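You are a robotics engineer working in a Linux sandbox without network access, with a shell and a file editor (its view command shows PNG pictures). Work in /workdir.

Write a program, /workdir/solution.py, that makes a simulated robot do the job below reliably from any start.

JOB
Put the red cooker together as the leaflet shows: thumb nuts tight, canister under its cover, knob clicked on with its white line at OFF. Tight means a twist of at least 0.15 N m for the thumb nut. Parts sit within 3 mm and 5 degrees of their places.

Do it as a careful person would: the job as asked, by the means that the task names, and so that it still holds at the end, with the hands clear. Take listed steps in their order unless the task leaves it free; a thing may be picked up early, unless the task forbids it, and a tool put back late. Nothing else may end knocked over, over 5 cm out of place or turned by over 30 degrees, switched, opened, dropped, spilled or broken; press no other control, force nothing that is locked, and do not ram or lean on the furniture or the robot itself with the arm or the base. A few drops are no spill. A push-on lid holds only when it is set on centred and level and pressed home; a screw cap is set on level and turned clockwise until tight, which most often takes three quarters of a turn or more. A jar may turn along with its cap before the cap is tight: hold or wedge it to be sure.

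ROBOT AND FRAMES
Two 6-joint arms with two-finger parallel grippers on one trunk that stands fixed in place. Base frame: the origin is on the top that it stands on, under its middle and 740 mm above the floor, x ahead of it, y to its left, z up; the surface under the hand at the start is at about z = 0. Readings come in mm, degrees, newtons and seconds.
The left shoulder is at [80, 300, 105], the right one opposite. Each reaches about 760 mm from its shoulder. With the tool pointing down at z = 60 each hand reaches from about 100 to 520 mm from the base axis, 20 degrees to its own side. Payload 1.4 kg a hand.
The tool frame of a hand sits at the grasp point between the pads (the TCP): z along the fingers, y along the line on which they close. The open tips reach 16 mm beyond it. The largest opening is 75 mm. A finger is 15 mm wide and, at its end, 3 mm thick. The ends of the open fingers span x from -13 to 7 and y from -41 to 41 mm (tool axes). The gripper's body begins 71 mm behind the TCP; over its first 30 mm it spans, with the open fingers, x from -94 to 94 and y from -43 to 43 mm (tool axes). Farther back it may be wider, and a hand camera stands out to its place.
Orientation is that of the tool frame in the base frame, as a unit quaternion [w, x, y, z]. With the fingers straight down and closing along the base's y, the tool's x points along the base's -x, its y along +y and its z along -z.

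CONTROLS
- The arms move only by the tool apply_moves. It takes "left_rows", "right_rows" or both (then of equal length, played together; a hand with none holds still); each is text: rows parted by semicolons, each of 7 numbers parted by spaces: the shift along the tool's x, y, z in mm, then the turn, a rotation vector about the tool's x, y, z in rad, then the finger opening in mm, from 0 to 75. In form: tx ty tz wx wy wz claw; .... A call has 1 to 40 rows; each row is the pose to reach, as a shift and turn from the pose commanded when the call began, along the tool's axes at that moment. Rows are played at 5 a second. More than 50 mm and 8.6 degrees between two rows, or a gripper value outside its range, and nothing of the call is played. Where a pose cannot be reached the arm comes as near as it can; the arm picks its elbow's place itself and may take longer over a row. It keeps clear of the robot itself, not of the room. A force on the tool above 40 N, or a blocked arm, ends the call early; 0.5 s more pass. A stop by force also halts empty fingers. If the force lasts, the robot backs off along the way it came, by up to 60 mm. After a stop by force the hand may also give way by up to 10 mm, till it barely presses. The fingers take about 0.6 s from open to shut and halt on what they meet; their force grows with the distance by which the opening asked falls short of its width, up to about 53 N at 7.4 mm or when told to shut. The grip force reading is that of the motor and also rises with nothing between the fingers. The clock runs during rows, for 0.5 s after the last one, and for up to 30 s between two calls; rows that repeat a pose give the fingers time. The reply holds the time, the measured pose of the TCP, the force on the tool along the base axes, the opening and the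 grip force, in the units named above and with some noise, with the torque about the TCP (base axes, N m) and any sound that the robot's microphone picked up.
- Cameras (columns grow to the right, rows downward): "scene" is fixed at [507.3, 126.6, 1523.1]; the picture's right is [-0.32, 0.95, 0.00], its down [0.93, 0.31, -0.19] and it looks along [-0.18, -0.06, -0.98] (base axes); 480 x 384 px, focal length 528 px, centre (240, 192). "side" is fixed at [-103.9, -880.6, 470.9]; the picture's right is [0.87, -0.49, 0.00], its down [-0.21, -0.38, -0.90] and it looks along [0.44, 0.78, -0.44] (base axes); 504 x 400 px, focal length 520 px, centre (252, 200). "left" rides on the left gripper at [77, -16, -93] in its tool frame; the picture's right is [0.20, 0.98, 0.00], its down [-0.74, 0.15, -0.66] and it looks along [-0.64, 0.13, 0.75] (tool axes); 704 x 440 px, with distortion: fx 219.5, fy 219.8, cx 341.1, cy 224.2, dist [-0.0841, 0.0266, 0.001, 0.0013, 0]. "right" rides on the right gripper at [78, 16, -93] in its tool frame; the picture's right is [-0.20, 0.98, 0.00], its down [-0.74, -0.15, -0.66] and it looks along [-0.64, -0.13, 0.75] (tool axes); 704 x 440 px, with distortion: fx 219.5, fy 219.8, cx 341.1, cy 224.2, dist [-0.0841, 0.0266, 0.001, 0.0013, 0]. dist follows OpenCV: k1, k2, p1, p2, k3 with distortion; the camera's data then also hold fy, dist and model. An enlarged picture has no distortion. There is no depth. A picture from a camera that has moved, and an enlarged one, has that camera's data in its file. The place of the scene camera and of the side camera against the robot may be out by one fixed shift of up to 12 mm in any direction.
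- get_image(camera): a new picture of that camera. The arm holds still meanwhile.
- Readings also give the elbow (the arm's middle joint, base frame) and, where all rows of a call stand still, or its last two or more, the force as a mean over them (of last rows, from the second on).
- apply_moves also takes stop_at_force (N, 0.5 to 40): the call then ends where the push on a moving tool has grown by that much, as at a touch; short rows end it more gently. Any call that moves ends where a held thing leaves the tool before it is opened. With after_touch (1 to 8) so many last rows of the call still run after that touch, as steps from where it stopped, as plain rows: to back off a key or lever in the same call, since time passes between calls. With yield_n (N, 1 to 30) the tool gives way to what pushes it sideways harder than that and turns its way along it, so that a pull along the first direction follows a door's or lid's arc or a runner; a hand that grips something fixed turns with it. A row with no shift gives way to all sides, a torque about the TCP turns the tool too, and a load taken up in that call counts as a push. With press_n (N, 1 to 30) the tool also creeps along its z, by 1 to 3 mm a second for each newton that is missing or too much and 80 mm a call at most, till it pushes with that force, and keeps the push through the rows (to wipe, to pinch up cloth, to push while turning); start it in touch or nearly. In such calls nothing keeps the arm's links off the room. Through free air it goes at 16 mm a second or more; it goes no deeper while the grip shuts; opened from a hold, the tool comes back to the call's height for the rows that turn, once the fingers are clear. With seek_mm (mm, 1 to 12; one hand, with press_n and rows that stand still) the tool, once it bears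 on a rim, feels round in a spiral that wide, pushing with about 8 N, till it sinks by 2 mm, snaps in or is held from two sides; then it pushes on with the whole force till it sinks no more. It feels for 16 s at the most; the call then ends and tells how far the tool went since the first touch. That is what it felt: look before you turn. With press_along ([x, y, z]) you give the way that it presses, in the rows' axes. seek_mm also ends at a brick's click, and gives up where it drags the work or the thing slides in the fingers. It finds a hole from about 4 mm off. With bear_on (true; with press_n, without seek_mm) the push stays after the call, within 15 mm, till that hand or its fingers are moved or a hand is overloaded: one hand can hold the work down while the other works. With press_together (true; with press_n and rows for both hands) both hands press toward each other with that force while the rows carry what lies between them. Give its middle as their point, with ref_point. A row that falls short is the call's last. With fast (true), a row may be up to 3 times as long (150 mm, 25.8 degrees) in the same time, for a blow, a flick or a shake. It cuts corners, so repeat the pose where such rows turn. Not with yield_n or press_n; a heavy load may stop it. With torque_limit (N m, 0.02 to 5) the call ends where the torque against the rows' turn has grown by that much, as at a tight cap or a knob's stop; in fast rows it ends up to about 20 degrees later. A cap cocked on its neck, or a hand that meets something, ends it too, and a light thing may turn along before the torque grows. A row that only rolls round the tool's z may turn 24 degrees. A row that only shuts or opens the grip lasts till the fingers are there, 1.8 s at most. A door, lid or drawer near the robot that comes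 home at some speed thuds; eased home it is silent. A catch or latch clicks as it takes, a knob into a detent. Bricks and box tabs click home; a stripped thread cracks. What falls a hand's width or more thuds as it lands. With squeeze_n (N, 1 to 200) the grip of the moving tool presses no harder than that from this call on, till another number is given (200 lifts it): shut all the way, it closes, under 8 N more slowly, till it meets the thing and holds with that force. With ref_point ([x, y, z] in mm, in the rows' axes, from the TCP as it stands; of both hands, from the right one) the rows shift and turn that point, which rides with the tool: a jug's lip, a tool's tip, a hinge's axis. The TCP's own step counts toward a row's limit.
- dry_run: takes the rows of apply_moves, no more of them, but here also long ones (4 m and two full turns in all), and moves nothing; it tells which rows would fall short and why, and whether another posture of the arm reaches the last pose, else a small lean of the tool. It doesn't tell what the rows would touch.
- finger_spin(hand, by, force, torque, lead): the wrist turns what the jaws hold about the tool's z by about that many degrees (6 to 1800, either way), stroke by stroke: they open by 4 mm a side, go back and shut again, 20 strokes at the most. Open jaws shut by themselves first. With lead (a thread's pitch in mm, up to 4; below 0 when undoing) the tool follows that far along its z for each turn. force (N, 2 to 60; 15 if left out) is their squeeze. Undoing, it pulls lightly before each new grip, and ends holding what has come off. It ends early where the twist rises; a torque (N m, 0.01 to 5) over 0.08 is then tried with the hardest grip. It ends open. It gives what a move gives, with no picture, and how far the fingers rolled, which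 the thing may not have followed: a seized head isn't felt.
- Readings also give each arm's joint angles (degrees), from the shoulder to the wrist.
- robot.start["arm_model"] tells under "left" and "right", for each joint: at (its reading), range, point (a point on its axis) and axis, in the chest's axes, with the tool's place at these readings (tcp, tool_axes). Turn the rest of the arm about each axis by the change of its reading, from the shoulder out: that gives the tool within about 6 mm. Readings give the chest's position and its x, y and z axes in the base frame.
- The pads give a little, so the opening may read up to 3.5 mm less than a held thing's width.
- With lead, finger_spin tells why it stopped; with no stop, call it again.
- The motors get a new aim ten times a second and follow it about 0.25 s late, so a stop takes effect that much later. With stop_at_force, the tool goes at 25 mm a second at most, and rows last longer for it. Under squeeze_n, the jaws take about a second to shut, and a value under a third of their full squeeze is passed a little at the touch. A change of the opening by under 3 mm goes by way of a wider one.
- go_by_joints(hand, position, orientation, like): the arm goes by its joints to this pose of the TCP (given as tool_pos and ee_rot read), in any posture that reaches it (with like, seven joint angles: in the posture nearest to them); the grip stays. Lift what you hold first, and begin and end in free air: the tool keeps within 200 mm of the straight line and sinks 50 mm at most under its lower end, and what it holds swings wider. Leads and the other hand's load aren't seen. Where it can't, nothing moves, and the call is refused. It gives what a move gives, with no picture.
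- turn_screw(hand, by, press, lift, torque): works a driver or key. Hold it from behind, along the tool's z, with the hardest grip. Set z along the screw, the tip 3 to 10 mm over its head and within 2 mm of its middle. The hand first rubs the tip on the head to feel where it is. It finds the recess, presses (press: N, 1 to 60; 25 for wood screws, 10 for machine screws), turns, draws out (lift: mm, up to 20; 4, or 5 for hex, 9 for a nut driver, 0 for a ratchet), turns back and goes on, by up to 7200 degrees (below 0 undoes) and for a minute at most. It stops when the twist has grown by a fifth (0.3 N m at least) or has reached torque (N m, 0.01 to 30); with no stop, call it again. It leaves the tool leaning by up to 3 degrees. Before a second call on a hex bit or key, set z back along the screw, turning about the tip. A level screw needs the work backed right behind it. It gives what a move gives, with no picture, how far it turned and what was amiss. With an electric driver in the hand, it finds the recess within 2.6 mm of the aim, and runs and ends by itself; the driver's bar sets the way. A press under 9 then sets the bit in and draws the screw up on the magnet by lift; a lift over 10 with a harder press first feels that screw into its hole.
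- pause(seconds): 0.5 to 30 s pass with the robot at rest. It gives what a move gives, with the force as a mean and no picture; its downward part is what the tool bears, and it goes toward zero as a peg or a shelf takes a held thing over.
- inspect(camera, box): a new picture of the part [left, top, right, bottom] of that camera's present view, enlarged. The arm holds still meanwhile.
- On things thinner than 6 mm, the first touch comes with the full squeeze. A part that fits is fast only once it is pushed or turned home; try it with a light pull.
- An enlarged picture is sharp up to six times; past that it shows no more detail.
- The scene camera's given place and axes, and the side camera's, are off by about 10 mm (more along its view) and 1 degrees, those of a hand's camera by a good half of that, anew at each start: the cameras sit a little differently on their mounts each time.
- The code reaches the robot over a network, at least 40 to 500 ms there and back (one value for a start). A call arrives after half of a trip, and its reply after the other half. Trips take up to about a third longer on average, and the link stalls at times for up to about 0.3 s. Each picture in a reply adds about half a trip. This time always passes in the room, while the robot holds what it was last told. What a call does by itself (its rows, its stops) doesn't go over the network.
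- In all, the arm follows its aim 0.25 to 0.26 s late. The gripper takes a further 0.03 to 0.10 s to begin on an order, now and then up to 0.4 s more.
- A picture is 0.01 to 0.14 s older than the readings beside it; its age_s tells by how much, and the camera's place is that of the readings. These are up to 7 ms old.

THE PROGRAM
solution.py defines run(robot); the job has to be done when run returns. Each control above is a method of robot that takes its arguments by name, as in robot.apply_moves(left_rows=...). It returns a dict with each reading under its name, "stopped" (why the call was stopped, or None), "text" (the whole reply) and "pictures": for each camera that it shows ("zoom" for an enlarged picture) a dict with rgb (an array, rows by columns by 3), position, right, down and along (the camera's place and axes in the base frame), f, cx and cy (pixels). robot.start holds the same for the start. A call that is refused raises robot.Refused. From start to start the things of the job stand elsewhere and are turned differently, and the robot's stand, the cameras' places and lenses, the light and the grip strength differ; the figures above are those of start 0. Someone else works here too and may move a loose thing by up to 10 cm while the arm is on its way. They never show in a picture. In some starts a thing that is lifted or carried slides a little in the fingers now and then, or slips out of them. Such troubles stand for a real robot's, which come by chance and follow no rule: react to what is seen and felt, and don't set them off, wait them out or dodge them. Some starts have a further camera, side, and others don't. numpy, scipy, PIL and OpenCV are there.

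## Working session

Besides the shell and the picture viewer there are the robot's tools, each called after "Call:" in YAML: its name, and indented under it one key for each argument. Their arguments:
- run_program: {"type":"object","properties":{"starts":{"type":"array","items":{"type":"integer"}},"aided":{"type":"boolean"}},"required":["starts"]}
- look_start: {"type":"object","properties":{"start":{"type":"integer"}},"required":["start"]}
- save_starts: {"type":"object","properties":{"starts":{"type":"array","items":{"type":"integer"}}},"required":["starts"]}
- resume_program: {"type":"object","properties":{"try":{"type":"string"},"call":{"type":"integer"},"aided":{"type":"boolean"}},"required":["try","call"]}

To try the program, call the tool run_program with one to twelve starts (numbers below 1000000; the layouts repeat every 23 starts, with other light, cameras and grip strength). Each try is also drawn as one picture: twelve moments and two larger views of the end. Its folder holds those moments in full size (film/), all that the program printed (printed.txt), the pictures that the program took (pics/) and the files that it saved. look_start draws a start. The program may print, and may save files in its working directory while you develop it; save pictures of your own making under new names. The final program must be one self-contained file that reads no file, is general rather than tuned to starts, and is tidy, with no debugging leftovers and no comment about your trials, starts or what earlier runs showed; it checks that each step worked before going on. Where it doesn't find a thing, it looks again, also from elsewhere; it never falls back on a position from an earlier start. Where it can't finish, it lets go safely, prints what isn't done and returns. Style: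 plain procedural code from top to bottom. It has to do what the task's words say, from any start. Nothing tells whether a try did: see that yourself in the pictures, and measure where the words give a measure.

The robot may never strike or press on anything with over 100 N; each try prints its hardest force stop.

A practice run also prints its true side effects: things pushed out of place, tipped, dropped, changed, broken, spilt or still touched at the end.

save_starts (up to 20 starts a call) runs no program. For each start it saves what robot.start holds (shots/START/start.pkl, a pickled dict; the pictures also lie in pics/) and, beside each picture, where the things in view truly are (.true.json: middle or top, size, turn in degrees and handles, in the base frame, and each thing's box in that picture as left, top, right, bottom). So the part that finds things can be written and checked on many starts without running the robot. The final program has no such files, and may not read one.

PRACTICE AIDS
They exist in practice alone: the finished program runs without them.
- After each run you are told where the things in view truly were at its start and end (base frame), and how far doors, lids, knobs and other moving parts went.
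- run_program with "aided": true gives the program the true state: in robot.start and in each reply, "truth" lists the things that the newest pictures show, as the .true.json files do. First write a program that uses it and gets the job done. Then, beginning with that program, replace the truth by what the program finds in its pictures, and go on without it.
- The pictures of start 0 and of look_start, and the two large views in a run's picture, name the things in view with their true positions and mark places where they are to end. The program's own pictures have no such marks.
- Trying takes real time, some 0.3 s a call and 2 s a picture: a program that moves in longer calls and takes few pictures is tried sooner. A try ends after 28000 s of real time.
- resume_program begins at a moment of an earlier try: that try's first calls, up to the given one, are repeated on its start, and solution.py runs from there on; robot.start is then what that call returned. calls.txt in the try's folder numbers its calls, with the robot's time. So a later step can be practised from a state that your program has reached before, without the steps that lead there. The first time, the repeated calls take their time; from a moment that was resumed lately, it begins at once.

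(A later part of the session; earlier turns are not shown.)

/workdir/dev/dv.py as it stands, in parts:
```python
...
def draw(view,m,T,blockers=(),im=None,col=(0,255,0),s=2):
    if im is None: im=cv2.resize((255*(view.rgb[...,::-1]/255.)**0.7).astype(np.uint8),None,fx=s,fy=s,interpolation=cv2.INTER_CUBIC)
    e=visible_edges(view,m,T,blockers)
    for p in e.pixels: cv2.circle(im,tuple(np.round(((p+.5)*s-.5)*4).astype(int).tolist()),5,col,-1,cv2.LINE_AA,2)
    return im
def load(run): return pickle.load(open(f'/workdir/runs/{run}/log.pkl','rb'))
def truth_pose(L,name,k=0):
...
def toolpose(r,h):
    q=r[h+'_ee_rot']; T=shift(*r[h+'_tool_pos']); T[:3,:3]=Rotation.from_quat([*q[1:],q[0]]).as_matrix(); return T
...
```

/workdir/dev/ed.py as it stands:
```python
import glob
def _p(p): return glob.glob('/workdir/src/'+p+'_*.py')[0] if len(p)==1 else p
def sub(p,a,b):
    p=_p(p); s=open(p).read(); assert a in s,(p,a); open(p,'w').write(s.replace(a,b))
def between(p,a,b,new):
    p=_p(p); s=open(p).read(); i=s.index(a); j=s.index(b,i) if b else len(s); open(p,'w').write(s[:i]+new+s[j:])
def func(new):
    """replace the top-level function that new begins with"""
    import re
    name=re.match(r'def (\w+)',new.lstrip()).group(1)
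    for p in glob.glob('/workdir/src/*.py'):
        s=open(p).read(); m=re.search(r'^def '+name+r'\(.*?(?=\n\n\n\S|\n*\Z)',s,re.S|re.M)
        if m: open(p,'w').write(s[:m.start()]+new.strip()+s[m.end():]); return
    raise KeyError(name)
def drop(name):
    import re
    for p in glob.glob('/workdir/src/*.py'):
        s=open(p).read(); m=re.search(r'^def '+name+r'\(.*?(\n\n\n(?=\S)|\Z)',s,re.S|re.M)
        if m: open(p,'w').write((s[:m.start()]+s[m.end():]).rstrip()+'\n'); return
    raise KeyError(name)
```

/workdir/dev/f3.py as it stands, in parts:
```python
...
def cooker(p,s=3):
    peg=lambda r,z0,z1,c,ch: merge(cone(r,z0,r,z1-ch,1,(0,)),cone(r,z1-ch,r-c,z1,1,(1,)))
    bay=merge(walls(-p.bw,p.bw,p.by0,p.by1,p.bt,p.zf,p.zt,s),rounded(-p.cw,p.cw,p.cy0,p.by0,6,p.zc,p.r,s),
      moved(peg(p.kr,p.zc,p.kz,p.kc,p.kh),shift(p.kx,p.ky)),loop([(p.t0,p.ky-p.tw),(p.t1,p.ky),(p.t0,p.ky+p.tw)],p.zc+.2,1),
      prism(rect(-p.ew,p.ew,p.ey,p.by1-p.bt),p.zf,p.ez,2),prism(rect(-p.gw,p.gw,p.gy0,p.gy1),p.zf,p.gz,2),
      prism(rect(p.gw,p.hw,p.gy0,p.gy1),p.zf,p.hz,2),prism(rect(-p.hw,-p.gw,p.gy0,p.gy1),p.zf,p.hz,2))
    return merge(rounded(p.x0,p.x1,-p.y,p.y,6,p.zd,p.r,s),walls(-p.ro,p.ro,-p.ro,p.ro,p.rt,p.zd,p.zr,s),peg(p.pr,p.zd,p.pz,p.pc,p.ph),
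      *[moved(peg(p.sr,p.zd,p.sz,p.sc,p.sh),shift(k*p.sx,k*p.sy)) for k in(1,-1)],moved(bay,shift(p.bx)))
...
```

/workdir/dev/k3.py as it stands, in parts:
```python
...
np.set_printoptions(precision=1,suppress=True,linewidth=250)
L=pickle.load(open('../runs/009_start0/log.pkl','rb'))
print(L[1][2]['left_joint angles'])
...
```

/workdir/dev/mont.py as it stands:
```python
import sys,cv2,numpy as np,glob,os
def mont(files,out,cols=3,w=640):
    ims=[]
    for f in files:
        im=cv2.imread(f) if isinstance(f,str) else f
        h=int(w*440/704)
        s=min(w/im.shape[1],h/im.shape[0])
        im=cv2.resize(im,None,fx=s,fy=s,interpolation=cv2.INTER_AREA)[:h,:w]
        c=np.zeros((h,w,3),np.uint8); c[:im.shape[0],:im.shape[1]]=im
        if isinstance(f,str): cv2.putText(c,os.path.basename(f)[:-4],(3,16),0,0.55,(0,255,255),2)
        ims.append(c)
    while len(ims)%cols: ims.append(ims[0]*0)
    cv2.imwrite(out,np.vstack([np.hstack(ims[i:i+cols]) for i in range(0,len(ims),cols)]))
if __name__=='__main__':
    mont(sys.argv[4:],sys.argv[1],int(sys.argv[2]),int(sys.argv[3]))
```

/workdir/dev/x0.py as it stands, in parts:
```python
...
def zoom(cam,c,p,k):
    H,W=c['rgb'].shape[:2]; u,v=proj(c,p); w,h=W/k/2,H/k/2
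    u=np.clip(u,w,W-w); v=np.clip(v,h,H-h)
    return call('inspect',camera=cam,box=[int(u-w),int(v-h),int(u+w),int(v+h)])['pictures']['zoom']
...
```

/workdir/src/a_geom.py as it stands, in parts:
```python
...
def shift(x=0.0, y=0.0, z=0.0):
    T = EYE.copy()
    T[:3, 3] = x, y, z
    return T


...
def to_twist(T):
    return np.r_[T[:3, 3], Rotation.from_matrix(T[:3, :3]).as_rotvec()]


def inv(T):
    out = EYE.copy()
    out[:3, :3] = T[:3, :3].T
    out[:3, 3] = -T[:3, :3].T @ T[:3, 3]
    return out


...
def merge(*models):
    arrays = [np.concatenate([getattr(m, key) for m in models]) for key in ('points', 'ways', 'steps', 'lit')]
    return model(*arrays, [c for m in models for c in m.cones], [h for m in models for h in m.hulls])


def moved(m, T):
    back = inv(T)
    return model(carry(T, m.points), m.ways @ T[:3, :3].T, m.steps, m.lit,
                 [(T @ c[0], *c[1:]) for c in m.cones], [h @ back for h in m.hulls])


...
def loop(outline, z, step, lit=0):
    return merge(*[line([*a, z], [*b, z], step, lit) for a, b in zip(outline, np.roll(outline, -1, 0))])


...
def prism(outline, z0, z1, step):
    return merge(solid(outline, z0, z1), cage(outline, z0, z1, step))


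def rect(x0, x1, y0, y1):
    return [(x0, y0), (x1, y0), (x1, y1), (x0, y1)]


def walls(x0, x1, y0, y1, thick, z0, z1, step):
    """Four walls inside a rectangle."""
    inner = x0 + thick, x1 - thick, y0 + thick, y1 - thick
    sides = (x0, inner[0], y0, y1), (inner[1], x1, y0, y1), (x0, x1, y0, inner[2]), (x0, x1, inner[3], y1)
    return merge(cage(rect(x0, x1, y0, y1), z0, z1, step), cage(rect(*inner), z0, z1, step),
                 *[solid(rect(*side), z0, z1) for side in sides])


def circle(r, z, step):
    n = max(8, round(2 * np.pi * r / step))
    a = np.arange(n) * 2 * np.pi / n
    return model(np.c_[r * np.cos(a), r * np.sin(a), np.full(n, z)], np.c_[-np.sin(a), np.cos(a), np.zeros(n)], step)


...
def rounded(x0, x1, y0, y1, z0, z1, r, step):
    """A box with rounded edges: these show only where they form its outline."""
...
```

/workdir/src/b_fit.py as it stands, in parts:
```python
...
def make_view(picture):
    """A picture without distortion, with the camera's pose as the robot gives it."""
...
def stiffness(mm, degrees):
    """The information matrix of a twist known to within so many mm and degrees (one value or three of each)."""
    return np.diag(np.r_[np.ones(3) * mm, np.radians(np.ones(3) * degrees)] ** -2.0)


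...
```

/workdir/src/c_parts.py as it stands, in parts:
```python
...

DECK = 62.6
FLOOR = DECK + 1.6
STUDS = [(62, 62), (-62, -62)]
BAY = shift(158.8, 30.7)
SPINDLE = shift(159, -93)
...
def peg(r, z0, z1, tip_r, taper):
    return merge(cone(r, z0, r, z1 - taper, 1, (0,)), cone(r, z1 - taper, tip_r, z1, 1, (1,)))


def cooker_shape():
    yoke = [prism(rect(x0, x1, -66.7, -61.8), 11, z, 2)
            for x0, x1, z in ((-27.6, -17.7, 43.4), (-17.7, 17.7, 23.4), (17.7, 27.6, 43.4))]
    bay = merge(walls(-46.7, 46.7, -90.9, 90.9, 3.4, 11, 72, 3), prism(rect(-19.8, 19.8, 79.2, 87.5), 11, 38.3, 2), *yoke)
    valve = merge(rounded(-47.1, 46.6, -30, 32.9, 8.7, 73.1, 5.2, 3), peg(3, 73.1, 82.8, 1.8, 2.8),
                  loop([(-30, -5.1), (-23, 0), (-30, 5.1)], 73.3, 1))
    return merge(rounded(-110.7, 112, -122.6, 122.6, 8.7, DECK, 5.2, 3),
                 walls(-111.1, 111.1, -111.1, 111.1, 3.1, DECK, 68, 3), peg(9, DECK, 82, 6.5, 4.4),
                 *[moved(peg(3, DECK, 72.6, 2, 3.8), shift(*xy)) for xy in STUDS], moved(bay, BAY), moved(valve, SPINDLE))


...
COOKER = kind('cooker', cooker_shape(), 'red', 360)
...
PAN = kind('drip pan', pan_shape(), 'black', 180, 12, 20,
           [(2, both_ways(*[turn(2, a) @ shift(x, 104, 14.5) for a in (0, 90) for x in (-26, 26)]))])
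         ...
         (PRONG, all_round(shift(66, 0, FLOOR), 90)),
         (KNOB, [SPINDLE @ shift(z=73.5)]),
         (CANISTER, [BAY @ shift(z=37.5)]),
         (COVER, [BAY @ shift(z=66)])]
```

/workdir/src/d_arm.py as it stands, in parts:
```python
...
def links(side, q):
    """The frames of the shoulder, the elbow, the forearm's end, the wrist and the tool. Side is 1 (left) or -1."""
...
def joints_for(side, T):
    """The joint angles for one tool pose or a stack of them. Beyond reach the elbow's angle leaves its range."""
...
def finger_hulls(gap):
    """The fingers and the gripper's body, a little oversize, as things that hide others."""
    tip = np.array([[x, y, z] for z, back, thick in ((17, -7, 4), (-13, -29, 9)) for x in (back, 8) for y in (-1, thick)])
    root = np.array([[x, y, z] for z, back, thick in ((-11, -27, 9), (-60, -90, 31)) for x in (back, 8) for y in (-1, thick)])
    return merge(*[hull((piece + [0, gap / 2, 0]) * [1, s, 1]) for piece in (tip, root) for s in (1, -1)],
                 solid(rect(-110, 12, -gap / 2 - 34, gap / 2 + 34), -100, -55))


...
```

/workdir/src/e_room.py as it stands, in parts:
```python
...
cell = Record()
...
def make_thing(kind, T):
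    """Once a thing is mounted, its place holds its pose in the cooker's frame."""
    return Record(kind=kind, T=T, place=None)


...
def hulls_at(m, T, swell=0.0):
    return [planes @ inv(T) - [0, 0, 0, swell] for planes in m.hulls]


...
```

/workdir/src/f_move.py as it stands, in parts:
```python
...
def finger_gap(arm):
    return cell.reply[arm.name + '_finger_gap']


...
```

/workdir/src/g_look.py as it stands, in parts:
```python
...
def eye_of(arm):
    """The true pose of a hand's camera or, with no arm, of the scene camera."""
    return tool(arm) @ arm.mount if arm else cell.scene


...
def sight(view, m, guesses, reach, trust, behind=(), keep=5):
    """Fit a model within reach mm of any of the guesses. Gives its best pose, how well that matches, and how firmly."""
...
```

```bash
cd /workdir; wc -l src/*.py; head -c 9000 runs/011_start0/printed.txt | cut -c1-170; head -20 runs/011_start0/calls.txt | cut -c1-150
```

```text
  203 src/a_geom.py
  122 src/b_fit.py
  132 src/c_parts.py
   89 src/d_arm.py
   93 src/e_room.py
  170 src/f_move.py
  173 src/g_look.py
  154 src/i_plan.py
  224 src/j_job.py
 1360 total
[5]   get_ready 0.70 d [-11.23  26.9   -4.99] a [-0.68  0.96 -0.81] sd [0.27 0.29 0.94]
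[5] adjust [391.51  87.83] -92.8 [0. 0. 0. 0. 0. 0.] [0. 0. 0. 0. 0. 0.] [-0.01 -0.49 -5.84 -0.26 -1.04  0.19]
[8]   find_fingers 0.76 d [12.05  5.76 -0.07] a [ 0.33 -0.06 -0.25] sd [0.15 0.14 0.34]
[10]   find_fingers 0.72 d [ 3.1  12.89 -1.81] a [ 0.34 -0.11 -0.24] sd [0.15 0.15 0.37]
[31]   calibrate 0.62 d [-6.22 -4.94  0.46] a [ 0.67 -1.55  4.87] sd [0.08 0.18 0.13]
[31]   calibrate 0.54 d [-14.68  -7.25   0.05] a [0.95 0.76 5.27] sd [0.15 0.14 0.13]
[31]   calibrate 0.59 d [-13.35  -3.16  -5.8 ] a [ 1.14 -1.72  5.11] sd [0.22 0.18 0.15]
[31]   calibrate 0.63 d [-17.16   2.33   1.23] a [0.6  0.02 5.42] sd [0.15 0.22 0.18]
[31]   calibrate 0.57 d [-18.37   0.11   0.49] a [-1.01  0.08  5.72] sd [0.17 0.2  0.2 ]
[31]   calibrate 0.56 d [-11.92   6.89   2.92] a [ 0.2  -0.4   5.42] sd [0.14 0.31 0.18]
[31]   calibrate 0.70 d [ 0.34 -2.7   2.56] a [1.08 0.23 4.87] sd [0.07 0.11 0.14]
[31] adjust [393.93  83.61] -92.5 [ 0. -0.  0.  0. -0. -0.] [-0.32  0.28  0.02 -0.73  0.69  4.65] [-2.65  0.1  -5.96 -0.27 -1.15 -0.11]
[31]   calibrate 0.62 d [1.73 0.25 2.26] a [ 0.01  0.15 -0.27] sd [0.08 0.19 0.13]
[31]   calibrate 0.54 d [-0.87  0.38 -1.48] a [ 0.11  0.45 -0.02] sd [0.15 0.14 0.13]
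[31]   calibrate 0.60 d [ 0.84  0.05 -0.34] a [-0.2   0.35 -0.  ] sd [0.18 0.18 0.16]
[31]   calibrate 0.63 d [-1.8  -0.06 -1.18] a [-0.32 -0.05  0.18] sd [0.15 0.22 0.18]
[31]   calibrate 0.57 d [-0.16 -0.6   0.43] a [-0.34  0.38  0.26] sd [0.17 0.2  0.2 ]
[31]   calibrate 0.56 d [-0.44  1.28  3.47] a [-0.31  0.65  0.04] sd [0.14 0.31 0.18]
[31]   calibrate 0.70 d [ 0.78 -0.07  0.52] a [-0.25  0.03 -0.24] sd [0.07 0.11 0.14]
[31] adjust [394.01  82.58] -92.4 [ 0.  0.  0. -0. -0. -0.] [-0.37  0.18  0.11 -0.71  0.81  4.5 ] [-3.22 -0.05 -5.91 -0.27 -1.17 -0.15]
[34]   find_fingers 0.81 d [23.91 -2.96 -6.06] a [ 0.15 -0.12 -0.03] sd [0.18 0.13 0.39]
[36]   find_fingers 0.81 d [ 12.76 -21.06  -2.76] a [ 0.17 -0.07 -0.01] sd [0.19 0.13 0.38]
[57]   calibrate 0.60 d [-10.96   4.31  -7.23] a [-2.39 -1.41  0.88] sd [0.11 0.2  0.17]
[57]   calibrate 0.70 d [-12.07   4.54   0.28] a [-1.79 -0.12  1.66] sd [0.11 0.13 0.18]
[57]   calibrate 0.59 d [-13.79   3.22  -9.21] a [-3.21 -1.55  0.84] sd [0.22 0.3  0.25]
[57]   calibrate 0.69 d [-10.52   6.95  -2.19] a [-1.23  0.01  1.59] sd [0.11 0.19 0.23]
[57]   calibrate 0.64 d [-14.18   2.95  -6.89] a [-2.76 -1.86  1.29] sd [0.17 0.15 0.23]
[57]   calibrate 0.68 d [-10.86   5.63  -3.47] a [-1.93 -0.67  1.74] sd [0.2  0.27 0.32]
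[57]   calibrate 0.66 d [-9.31  9.   -1.59] a [-0.88 -0.42  1.25] sd [0.08 0.16 0.1 ]
[57] adjust [397.9   81.35] -93.2 [ 0.52  1.   -1.17 -1.27  0.9  -2.14] [-0.7   0.36 -0.04 -0.79  0.89  4.88] [-5.85  2.   -6.41 -0.31 -1.08  0.56]
[57]   calibrate 0.62 d [1.34 0.89 1.65] a [0.56 0.19 0.16] sd [0.1  0.18 0.15]
[57]   calibrate 0.70 d [ 0.08  0.34 -0.75] a [-0.02  0.03 -0.03] sd [0.11 0.13 0.18]
[57]   calibrate 0.64 d [1.2  2.72 3.97] a [0.49 0.48 0.35] sd [0.21 0.26 0.24]
[57]   calibrate 0.69 d [-0.03 -0.59  1.66] a [0.11 0.27 0.1 ] sd [0.11 0.19 0.23]
[57]   calibrate 0.70 d [2.12 2.25 0.42] a [ 0.27 -0.06  0.11] sd [0.15 0.12 0.21]
[57]   calibrate 0.68 d [-1.68  1.79  0.39] a [-0.07 -0.06 -0.06] sd [0.22 0.28 0.34]
[57]   calibrate 0.66 d [-0.04 -1.03  0.87] a [ 0.41 -0.07 -0.41] sd [0.08 0.16 0.1 ]
[57] adjust [394.54  83.67] -92.6 [ 0.38  0.51 -0.55 -1.14  0.65 -1.72] [-0.27  0.31 -0.   -0.77  0.87  4.78] [-2.96  0.47 -6.05 -0.28 -1.13  0.05]
[57] PLAN drip pan left cost 0.3 from [420. 350.   8.] tilt 0 to [394.54  83.67  62.6 ] seated True lean 0 w 2 t=224 cpu=46
[59]   look_at 0.63 d [ 7.23  0.78 -1.83] a [ 0.51 -0.01 -0.75] sd [0.08 0.16 0.21]
[59]   look_at 0.64 d [ 0.01  0.01 -0.15] a [ 0.36 -0.05  0.01] sd [0.08 0.16 0.21]
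[61]   look_at 0.69 d [-0.17  0.9  -0.42] a [ 0.25 -0.15  0.02] sd [0.06 0.13 0.17]
[61]   look_at 0.69 d [-0.09  0.03 -0.03] a [ 0.58 -0.19 -0.  ] sd [0.06 0.13 0.17]
[67]   gap 0 -> 2.8 52.4
[69]   look_in_hand 0.69 d [-1.54 -0.68 -1.13] a [ 0.79 -0.12 -0.7 ] sd [0.06 0.14 0.15]
[71]   look_at_cooker 0.77 d [ 3.1  -2.09  8.01] a [-0.37  0.01 -0.2 ] sd [0.12 0.23 2.1 ]
[72]   look_in_hand 0.72 d [ 0.01 -0.19 -0.15] a [ 0.    0.   -0.03] sd [0.05 0.14 0.15]
[75]   look_at_cooker 0.66 d [0.15 2.03 0.63] a [-0.19  0.45 -0.27] sd [0.09 0.15 1.34]
[76]   look_in_hand 0.70 d [-0.02 -0.04  0.03] a [ 0.04  0.   -0.01] sd [0.05 0.14 0.15]
left 0.2536278093898403
[88]   gap 14 -> 13.8 0.1
[90]   look_at_cooker 0.54 d [-1.36  0.31  0.97] a [-0.34 -0.4  -0.04] sd [0.1  0.13 0.93]
[91]   look_at 0.67 d [-3.4   0.36 -9.73] a [0.2  0.62 0.22] sd [0.07 0.18 0.2 ]
[91]   look_at 0.69 d [ 0.26 -0.11  0.44] a [0.27 0.13 0.04] sd [0.07 0.16 0.19]
off (np.float64(10.943851708941551), np.float64(0.6553194926620589)) [ -0.06   2.16 -10.7   -0.01   0.     0.  ]
[91] TRUE [([385.0, 38.0, 42.0], -92.0, 0, {}), ([387.0, 84.0, 71.0], -92.0, 0, {})]
[91] PLAN thumb nut right cost 2.9 from [ 231. -501.    0.] tilt 0 to [ 160.   -174.41    0.  ] seated False lean 5 w 26 t=346 cpu=54
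[94]   look_at 0.72 d [-2.96 -1.29  1.23] a [-1.34  0.83 -0.01] sd [0.38 0.19 0.5 ]
[94]   look_at 0.69 d [ 0.17 -0.07 -0.21] a [-0.18  0.1   0.01] sd [0.3  0.12 0.49]
[96]   look_at 0.72 d [-0.15  0.19 -0.22] a [-1.82  0.79  0.02] sd [0.3  0.14 0.3 ]
[96]   look_at 0.69 d [ 0.33 -0.07 -0.29] a [-0.21  0.08  0.02] sd [0.25 0.09 0.29]
[101]   gap 0 -> 25.2 53.2
[103]   look_in_hand 0.83 d [-0.45  0.22  0.73] a [ 0.87  0.86 -0.13] sd [0.27 0.14 0.24]
[105]   look_in_hand 0.83 d [ 0.65  1.34 -0.28] a [-0.25 -0.03 -0.18] sd [0.26 0.14 0.24]
[114]   gap 36 -> 36.2 0.0
[115] TRUE [([385.0, 38.0, 42.0], -92.0, 0, {}), ([156.0, -176.0, 9.0], -105.0, 0, {}), ([349.0, -496.0, 9.0], -52.0, 0, {})]
[115] PLAN thumb nut right cost 0.7 from [ 349. -496.    0.] tilt 0 to [454.66  17.67  71.09] seated True lean 25 w 26 t=440 cpu=59
[117]   look_at 0.79 d [-1.16 -2.56 -0.97] a [-1.79  0.94 -0.  ] sd [0.38 0.14 0.36]
[117]   look_at 0.73 d [ 0.4  -0.21 -0.43] a [-0.37  0.22 -0.01] sd [0.39 0.1  0.39]
[120]   look_at 0.77 d [-1.18 -0.    0.64] a [-1.4   0.35  3.37] sd [0.59 0.12 0.41]
[120]   look_at 0.73 d [ 0.22 -0.3  -0.28] a [-0.68  0.26  0.16] sd [0.28 0.08 0.19]
[125]   gap 0 -> 24.8 52.6
[127]   look_in_hand 0.82 d [-0.32 -0.44  0.11] a [ 0.2   0.44 -0.  ] sd [0.33 0.1  0.16]
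[129]   look_at_cooker 0.52 d [ 1.93  2.51 -3.63] a [-0.01  0.94  0.17] sd [0.16 0.1  0.18]
[130]   look_in_hand 0.74 d [-0.14 -0.3   0.16] a [-0.09  0.14 -0.03] sd [0.34 0.11 0.16]
[134]   look_at_cooker 0.48 d [-0.42  1.4   1.13] a [-0.21  0.14  0.35] sd [0.16 0.1  0.17]
[135]   look_in_hand 0.80 d [ 0.27  0.26 -0.04] a [ 0.11 -0.2  -0.01] sd [0.33 0.1  0.16]
left 1.4595353165341152
[151]   gap 36 -> 35.8 0.1
[153]   look_at_cooker 0.50 d [ 0.61 -1.1  -1.32] a [ 0.14 -0.08 -0.38] sd [0.17 0.09 0.16]
[154]   look_at 0.35 d [ 4.01  3.51 -4.82] a [ 1.98  9.89 -0.21] sd [0.65 0.13 0.27]
off (np.float64(7.442375698421037), np.float64(9.84750617465373)) [ 5.62  0.26 -2.05  0.04  0.17  0.01]
[154] TRUE [([385.0, 38.0, 42.0], -92.0, 0, {}), ([156.0, -176.0, 9.0], -105.0, 0, {}), ([453.0, 28.0, 75.0], 25.0, 52, {})]
[154] PLAN thumb nut right cost 1.7 from [ 158.15 -178.26   -2.28] tilt 1 to [339.47 150.76  71.68] seated True lean 30 w 26 t=582 cpu=64
Traceback (most recent call last):
  File "solution.py", line 1435, in run
    _run(Spy(robot))
    ~~~~^^^^^^^^^^^^
  File "solution.py", line 1360, in run
    do_step(kind, seats)
    ~~~~~~~^^^^^^^^^^^^^
  File "solution.py", line 1324, in do_step
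    travel(arm, above(arm, thing.T @ plan.grip, 60))
    ~~~~~~^^^^^^^^^^^^^^^^^^^^^^^^^^^^^^^^^^^^^^^^^^
  File "solution.py", line 793, in travel
    if not follow(arm, route(arm, goal, margin), 22 if arm.held else 36):
                       ~~~~~^^^^^^^^^^^^^^^^^^^
  File "solution.py", line 787, in route
    raise Setback(f'the {arm.name} arm has no clear way')
<run_path>.Setback: the right arm has no clear way

[154] END t=583 cpu=65
1 2.9 s apply_moves
2 3.8 s go_by_joints
3 6.8 s apply_moves
4 7.7 s go_by_joints
5 8.0 s inspect
6 10.9 s apply_moves
7 14.8 s apply_moves
8 15.0 s inspect
9 18.0 s apply_moves
10 18.2 s inspect
11 22.6 s apply_moves
12 23.9 s pause
13 24.1 s inspect
14 26.8 s apply_moves
15 28.0 s pause
16 28.2 s inspect
17 30.0 s apply_moves
18 31.2 s pause
19 31.5 s inspect
20 35.2 s apply_moves
```

```bash
cd /workdir; cat > dev/ov.py <<'EOF'
import sys,pickle,cv2,glob,numpy as np
from mont import mont
# ov.py cols width run:call,call ...
ims=[]
for spec in sys.argv[3:]:
    run,calls=spec.split(':'); run=glob.glob(f'/workdir/runs/{run}')[0]
    L=pickle.load(open(run+'/log.pkl','rb'))
    for n in calls.split(','):
        plain=n.endswith('p'); n=int(n.rstrip('p'))
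        f=glob.glob(run+'/pics/%03d_*.png'%n)
        if not f: print('no',n); continue
        im=cv2.resize((255*(cv2.imread(f[0])/255.)**.7).astype(np.uint8),None,fx=2,fy=2,interpolation=cv2.INTER_CUBIC)
        fits=[e for e in L if e[0]==n and e[1]=='fit']
        last={e[2]:e for e in fits}
        for e,c in zip([] if plain else last.values(),((0,255,0),(255,255,0),(0,255,255),(255,0,255))):
            for p in e[3]['px']: cv2.circle(im,tuple(np.round(((p+.5)*2-.5)*4).astype(int).tolist()),6,c,-1,cv2.LINE_AA,2)
        cv2.putText(im,'%s:%d '%(run.split('start')[-1],n)+' '.join('%s %.2f'%(e[2],e[3]['score']) for e in last.values()),(5,34),0,1.2,(0,255,255),3); ims.append(im)
mont(ims,'/workdir/tmp/a.png',int(sys.argv[1]),int(sys.argv[2]))
EOF
ls runs/011_start0/pics | grep png | tr '\n' ' '; cd dev; python3 ov.py 3 660 '011*0:71,72,90,129,134,135,153,154,127'
```

```text
000_left.png 000_right.png 000_scene.png 000_side.png 006_zoom.png 010_zoom.png 012_zoom.png 016_zoom.png 020_zoom.png 023_zoom.png 027_zoom.png 031_zoom.png 034_zoom.png 038_zoom.png 042_zoom.png 045_zoom.png 049_zoom.png 053_zoom.png 057_zoom.png 061_zoom.png 065_zoom.png 069_zoom.png 072_zoom.png 075_zoom.png 077_zoom.png 086_zoom.png 089_zoom.png 090_zoom.png 093_zoom.png 094_zoom.png 110_zoom.png 111_zoom.png 115_zoom.png 117_zoom.png 125_zoom.png 128_zoom.png 141_zoom.png 145_zoom.png 152_zoom.png 155_zoom.png 156_zoom.png 160_zoom.png 161_zoom.png 180_zoom.png 181_zoom.png no 71
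no 129
no 134
no 135
no 153
no 154
no 127
```

View /workdir/tmp/a.png

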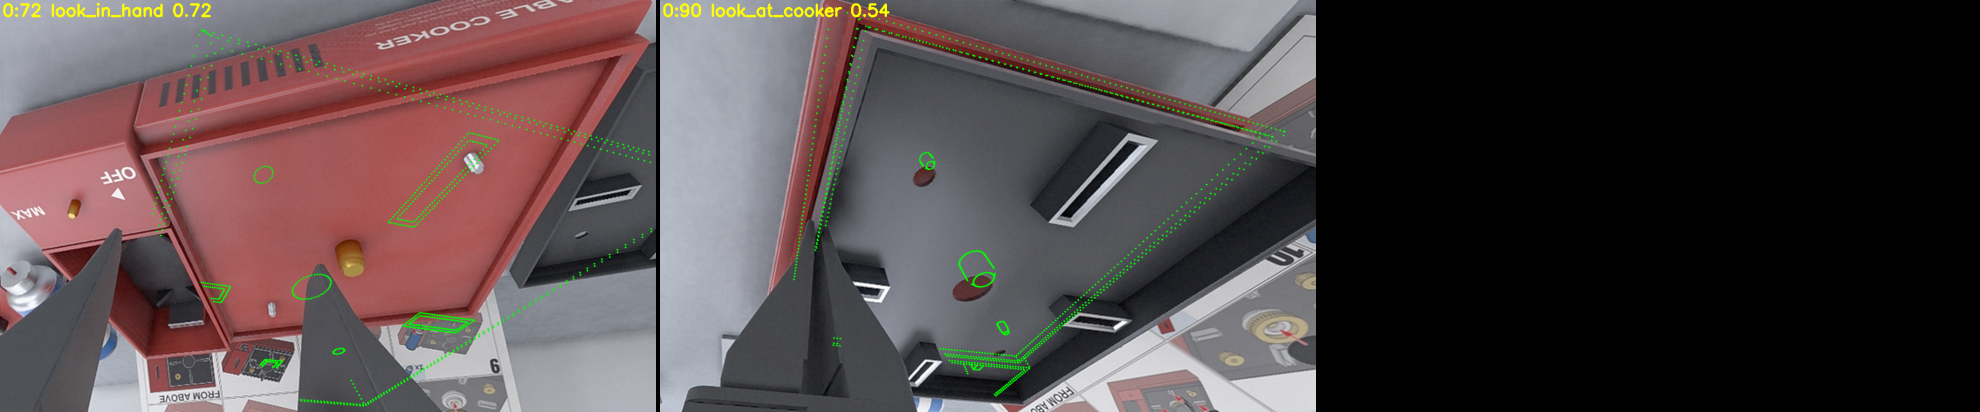

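```bash
cd /workdir/dev; python3 - <<'EOF'
from ed import *
sub('ov.py',"f=glob.glob(run+'/pics/%03d_*.png'%n)","Z=sorted(glob.glob(run+'/pics/*zoom.png'),key=lambda s:int(s.split('/')[-1].split('_')[0])); C=[e[0] for e in L if e[1]=='inspect' and 'refused' not in e[3]]; Z=Z[-len(C):]; f=[z for z,c in zip(Z,C) if c==n]")
EOF
python3 ov.py 3 660 '011*0:71,72,90,129,134,135,153,154,127'
```

```text
(no output)
```

View /workdir/tmp/a.png

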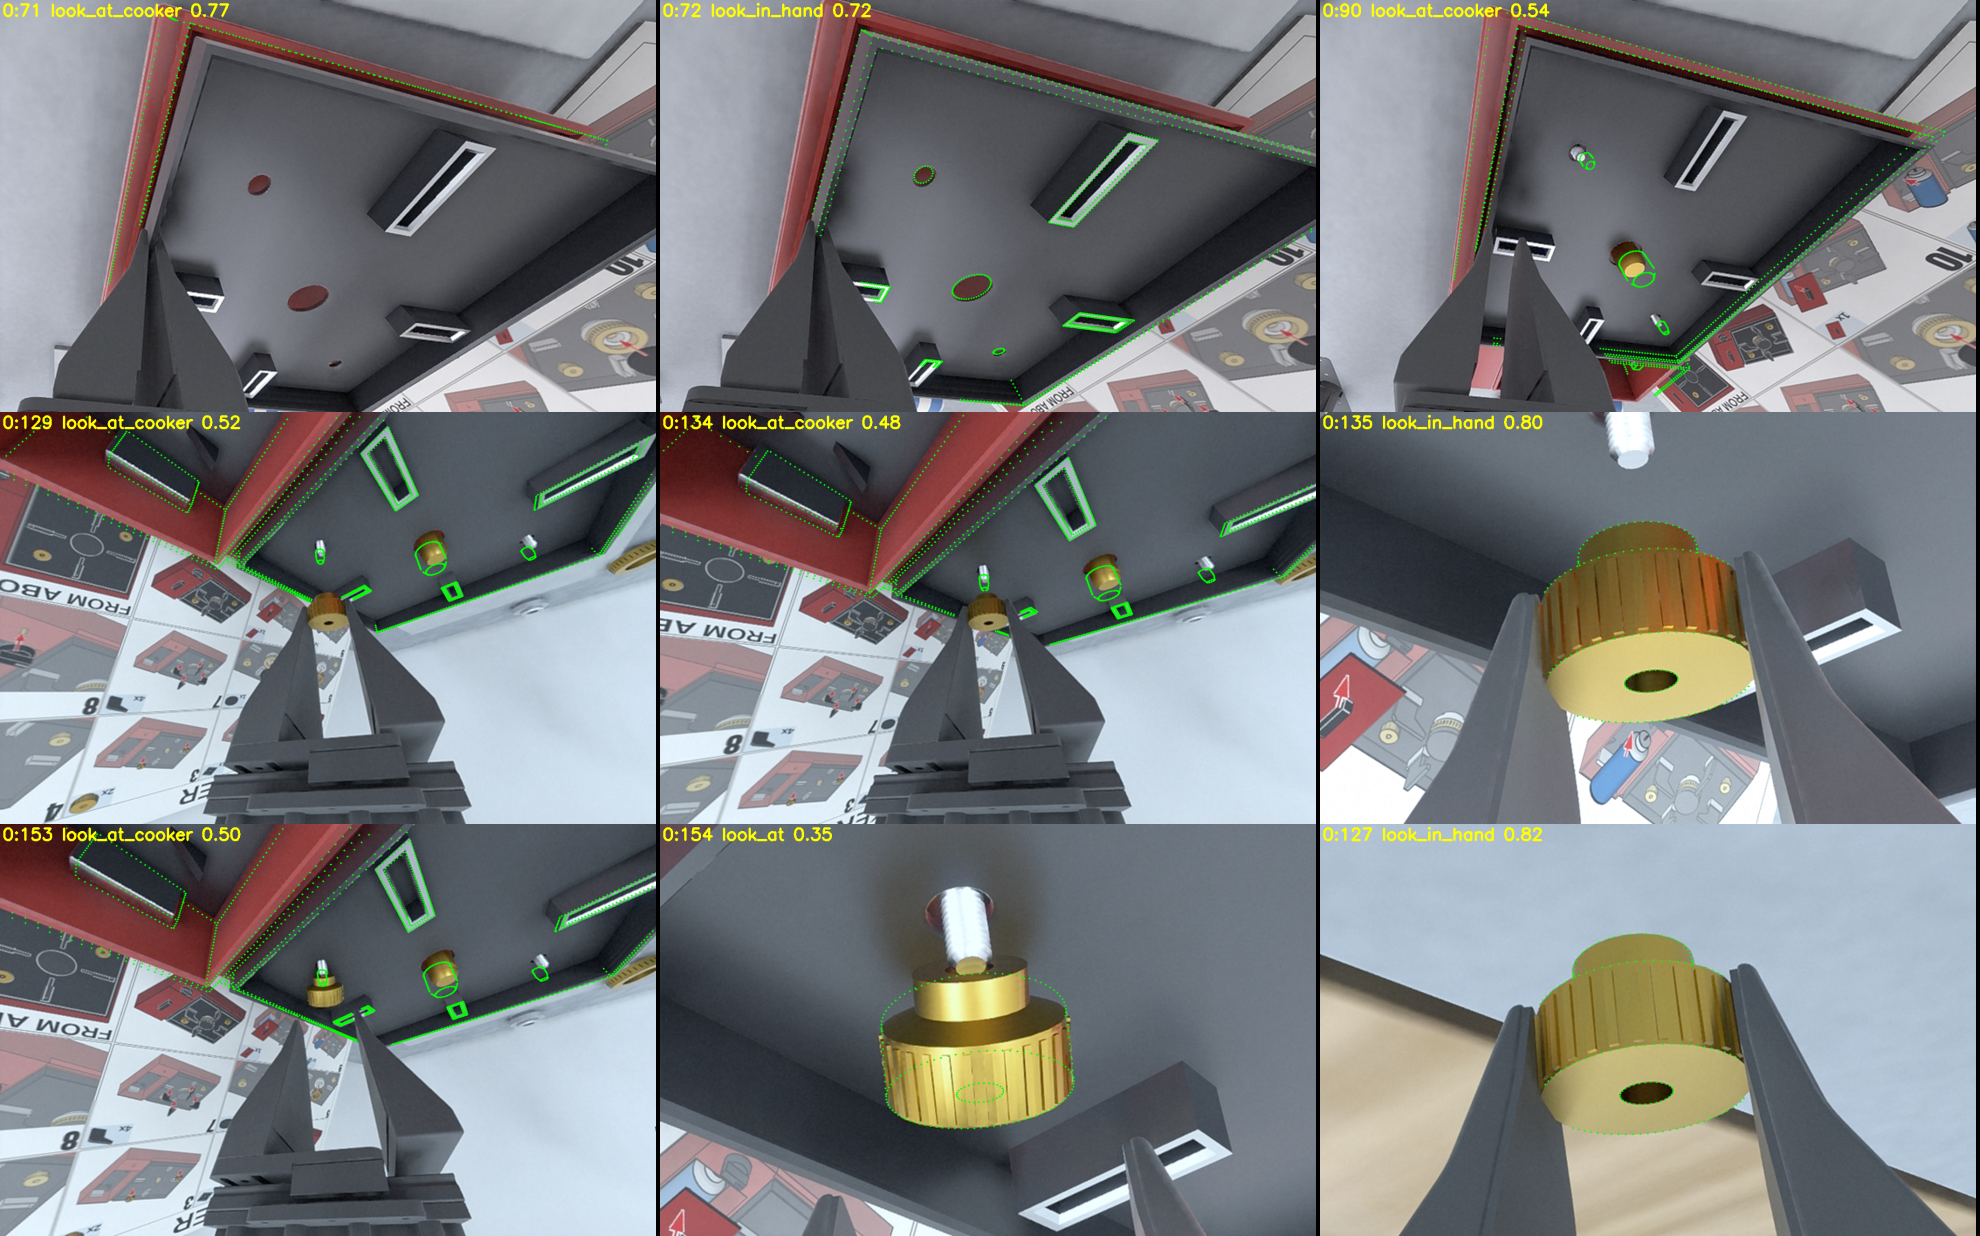

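```bash
cd /workdir/dev; python3 - <<'EOF'
from ed import *
sub('c','DECK = 62.6','DECK = 60.0')
func('''def cooker_shape():
    yoke = [prism(rect(x0, x1, -66.7, -61.8), 8.4, z, 2)
            for x0, x1, z in ((-27.6, -17.7, 40.7), (-17.7, 17.7, 20.7), (17.7, 27.6, 40.7))]
    bay = merge(walls(-46.7, 46.7, -90.9, 90.9, 3.4, 8.4, 69.3, 3), prism(rect(-19.8, 19.8, 79.2, 87.5), 8.4, 35.6, 2), *yoke)
    valve = merge(rounded(-47.1, 46.6, -30, 32.9, 6, 70.4, 5.2, 3), peg(3, 70.4, 80.1, 1.8, 2.8),
                  loop([(-30, -5.1), (-23, 0), (-30, 5.1)], 70.6, 1))
    return merge(rounded(-110.7, 112, -122.6, 122.6, 6, DECK, 5.2, 3),
                 walls(-111.1, 111.1, -111.1, 111.1, 3.1, DECK, 65.4, 3), peg(9, DECK, 79.3, 6.5, 4.4),
                 *[moved(peg(3, DECK, 70, 2, 3.8), shift(*xy)) for xy in STUDS], moved(bay, BAY), moved(valve, SPINDLE))''')
sub('c','shift(z=73.5)','shift(z=71)'); sub('c','shift(z=37.5)','shift(z=35)'); sub('c','shift(z=66)','shift(z=63.5)')
open('dv.py','a').write('''
def rviews(run):
    """views of a run made with the harness, by call number"""
    run=glob.glob(f'/workdir/runs/{run}')[0]; L=pickle.load(open(run+'/log.pkl','rb'))
    Z=sorted(glob.glob(run+'/pics/*zoom.png'),key=lambda s:int(s.split('/')[-1].split('_')[0])); C=[e[0] for e in L if e[1]=='inspect' and 'refused' not in e[3]]; Z=dict(zip(C,Z[-len(C):]))
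    out={}; last=None
    for e in L:
        if 'left_tool_pos' in e[3]: last=e[3]
        if e[1]=='inspect' and e[0] in Z:
            v=make_view(dict(e[3]['pictures']['zoom'],rgb=cv2.imread(Z[e[0]])[...,::-1])); v.cam=e[2]['camera']; v.r=last; v.state=e[4]; v.n=e[0]; v.given=v.T; v.who=[x[2] for x in L if x[0]==e[0] and x[1]=='fit']; out[e[0]]=v
    return L,out
class Upk(pickle.Unpickler):
    def persistent_load(self,i): return next((k for k in globals().values() if isinstance(k,Record) and getattr(k,'name',0)==i and hasattr(k,'paint')),None)
def restore(run,n=None):
    run=glob.glob(f'/workdir/runs/{run}')[0]; fs=sorted(glob.glob(run+'/ck*.pkl')); fs=[f for f in fs if n is None or int(f[-8:-4])<=n] or fs[:1]
    vars(cell).update(Upk(open(fs[-1],'rb')).load())
def dress(v):
    arm=v.arm=next((a for a in cell.arms if a.name==v.cam),None); v.fingers=[]; cell.reply=v.r
    if arm:
        arm.read=v.read=joints_for(arm.side,v.given@inv(arm.given_mount)); v.fingers=hulls_at(finger_hulls(finger_gap(arm)),inv(arm.mount))
    v.T=eye_of(arm); return v
def tw(T): return to_twist(T)*[1,1,1,57.3,57.3,57.3]
''')
EOF
cat > g4.py <<'EOF'
from ba import *
L,V=rviews('011*0'); restore('011*0',57)
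C=cell.cooker.T@shift(z=2.6); ims=[]
pan=make_thing(PAN,C)
for n in (90,91,129,134,153):
    v=dress(V[n]); m=merge(COOKER.shape,moved(PAN.shape,shift(z=60)))
    f=sight(v,m,[C@shift(z=h) for h in(0,-4,4)],8,stiffness(4,1)); pan.T=f.T@shift(z=60)
    a=sight(v,COOKER.shape,[f.T],1,stiffness(4,1),[pan]); b=sight(v,PAN.shape,[pan.T],3,stiffness(4,1))
    print(n,'%.2f %.2f %.2f'%(f.score,a.score,b.score),tw(inv(C@shift(62,62,60))@f.T@shift(62,62,60)),tw(inv(a.T@shift(z=60))@b.T),v.state[v.cam=='right'][2])
    ims.append(draw(v,m,f.seen,v.fingers))
mont(ims[1:],'../tmp/a.png',2,980)
for e in L:
    if e[1]=='apply_moves' and (76<e[0]<88 or 135<e[0]<151):
        k=int(e[0]>100); a=cell.arms[k]; T=toolpose(e[3],a.name); w,s,d=e[4][k]
        print(e[0],'z %.1f'%T[2,3],T[:3,3]-links(a.side,w)[-1][:3,3],joints_for(a.side,T)-w,s[:3],e[3][a.name+'_force'])
EOF
python3 g4.py
```

```text
90 0.66 0.69 0.68 [ 1.05 -1.49 -2.85 -0.43  0.01 -0.47] [ 0.19 -2.77 -3.77  0.79 -0.18 -0.02] [ 0.08 -0.11 -0.13  0.35 -0.35 -0.35]
91 0.66 0.66 0.69 [ 0.98 -1.49 -2.98 -0.44  0.02 -0.46] [ 0.24  0.42 -2.04  0.21 -0.33  0.  ] [ 0.08 -0.11 -0.13  0.35 -0.35 -0.35]
129 0.59 0.55 0.68 [ 0.28  0.48 -2.88  0.1   0.06  0.08] [ 0.14  0.29 -2.2  -0.1   0.43  0.11] [ 0.09  0.11 -0.13  0.35 -0.35 -0.35]
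134 0.57 0.59 0.67 [-0.3   0.16 -1.91  0.03  0.19  0.09] [ 0.66  0.3  -1.81 -0.02  0.32  0.03] [-0.04 -0.11  0.13 -0.35 -0.35 -0.35]
153 0.59 0.56 0.70 [ 0.23  0.81 -3.52 -0.06  0.13  0.04] [ 0.17  0.16 -2.09 -0.02  0.43  0.13] [-0.09  0.11 -0.13  0.35 -0.35 -0.35]
77 z 121.7 [0.24 0.31 0.75] [-0.17  0.22 -0.43  0.47 -0.22 -0.27] [ 0.02  0.12 -0.47] [-1.6, 0.8, -1.7]
78 z 118.4 [-0.26  0.31  0.45] [-0.09  0.34 -0.46  0.62 -0.21 -0.35] [ 0.02  0.12 -0.47] [-1.3, 0.1, 0.2]
79 z 118.0 [-0.16  0.21  0.05] [-0.03  0.37 -0.4   0.52 -0.1  -0.29] [ 0.03  0.22 -0.53] [-4.2, 4.3, -6.2]
80 z 114.5 [ 0.05 -0.2  -0.44] [-0.01  0.46 -0.41  0.43 -0.1  -0.26] [ 0.03  0.22 -0.53] [1.7, -0.6, -0.7]
81 z 111.4 [-0.05 -0.3  -0.54] [ 0.02  0.47 -0.38  0.41 -0.1  -0.24] [ 0.01  0.2  -0.51] [-0.4, -0.8, -1.1]
82 z 109.9 [-0.05 -0.6   0.96] [-0.    0.49 -0.78  0.77 -0.21 -0.26] [-0.02  0.19 -0.49] [0.2, 0.4, -0.6]
83 z 105.6 [-0.35  0.4  -0.34] [-0.03  0.31 -0.24  0.42 -0.1  -0.29] [-0.07  0.16 -0.45] [0.0, -1.2, 0.0]
84 z 103.3 [0.15 0.4  0.36] [-0.11  0.4  -0.51  0.6  -0.1  -0.21] [-0.06  0.21 -0.52] [-1.4, 0.8, 0.0]
85 z 100.4 [-0.35 -0.    0.45] [ 0.02  0.46 -0.59  0.74 -0.1  -0.24] [-0.02  0.23 -0.53] [-0.9, -0.4, -0.5]
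86 z 98.0 [-0.45  0.5   1.05] [-0.03  0.36 -0.6   0.85 -0.1  -0.29] [-0.05  0.26 -0.57] [-0.5, 0.7, 1.5]
87 z 96.3 [-0.45  0.4   1.35] [-0.02  0.36 -0.68  0.92 -0.1  -0.28] [-0.04  0.33 -0.66] [-2.4, 0.1, 3.0]
136 z 107.4 [-0.47 -0.03  1.15] [ 0.07 -0.12 -0.05  0.13  0.13  0.09] [-0.04 -0.26 -0.12] [-2.6, -1.2, -0.2]
137 z 107.0 [-0.59  0.26  3.75] [ 0.1   0.06 -0.97  0.87  0.13  0.03] [-0.04 -0.26 -0.12] [-3.7, -2.9, -1.0]
138 z 105.7 [1.61 0.36 2.45] [-0.08  0.09 -0.62  0.16  0.01  0.01] [-0.08  0.08 -0.17] [-0.1, -0.4, 1.7]
139 z 101.5 [-0.39  0.86 -1.75] [ 0.06  0.25 -0.06  0.   -0.2  -0.23] [-0.03  0.09  0.13] [-8.2, -5.9, -3.1]
140 z 102.2 [ 0.31 -0.54 -1.05] [-0.13  0.02  0.2  -0.13 -0.24 -0.3 ] [-0.1  -0.09  0.18] [-0.7, -0.6, -1.2]
141 z 104.1 [0.71 1.86 0.85] [ 0.09  0.2  -0.47 -0.01 -0.14 -0.22] [-0.05 -0.16  0.16] [-3.8, -2.5, -2.3]
142 z 100.3 [-1.09 -2.24 -2.95] [-0.16 -0.26  1.02 -0.29 -0.17 -0.32] [-0.13 -0.31  0.51] [8.9, 7.1, 2.7]
143 z 98.2 [-1.81  1.14  0.91] [ 0.19  0.19 -0.59  0.69 -0.2  -0.27] [-0.04 -0.27  0.06] [5.4, 4.0, 2.0]
144 z 95.9 [-0.62 -1.07  1.61] [-0.11 -0.22 -0.    0.31 -0.23 -0.28] [-0.18 -0.2  -0.06] [6.4, 5.6, 3.9]
145 z 94.9 [-0.43 -0.57  2.65] [-0.07 -0.04 -0.54  0.67 -0.22 -0.25] [-0.15 -0.07 -0.26] [-8.5, -5.6, -0.6]
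146 z 94.9 [-0.34 -0.58  4.65] [-0.08  0.04 -1.14  1.18 -0.22 -0.25] [-0.15 -0.07 -0.26] [-8.4, -5.4, -0.1]
147 z 94.5 [-0.35 -0.59  6.25] [-0.08  0.08 -1.57  1.57 -0.22 -0.25] [-0.15 -0.07 -0.26] [-1.3, -1.0, 4.5]
148 z 94.0 [-0.46 -0.39  7.75] [-0.13  0.11 -1.94  1.92 -0.48 -0.35] [-0.15 -0.07 -0.26] [3.0, 1.7, 11.6]
149 z 93.7 [-0.57 -0.1   9.45] [-0.1  -0.03 -2.07  2.02 -0.45 -0.27] [-0.15 -0.07 -0.26] [2.4, 1.0, 12.3]
150 z 93.7 [-0.58  0.09 11.45] [-0.11 -0.1  -2.37  2.29 -0.57 -0.35] [-0.15 -0.07 -0.26] [1.6, 0.1, 14.9]
```

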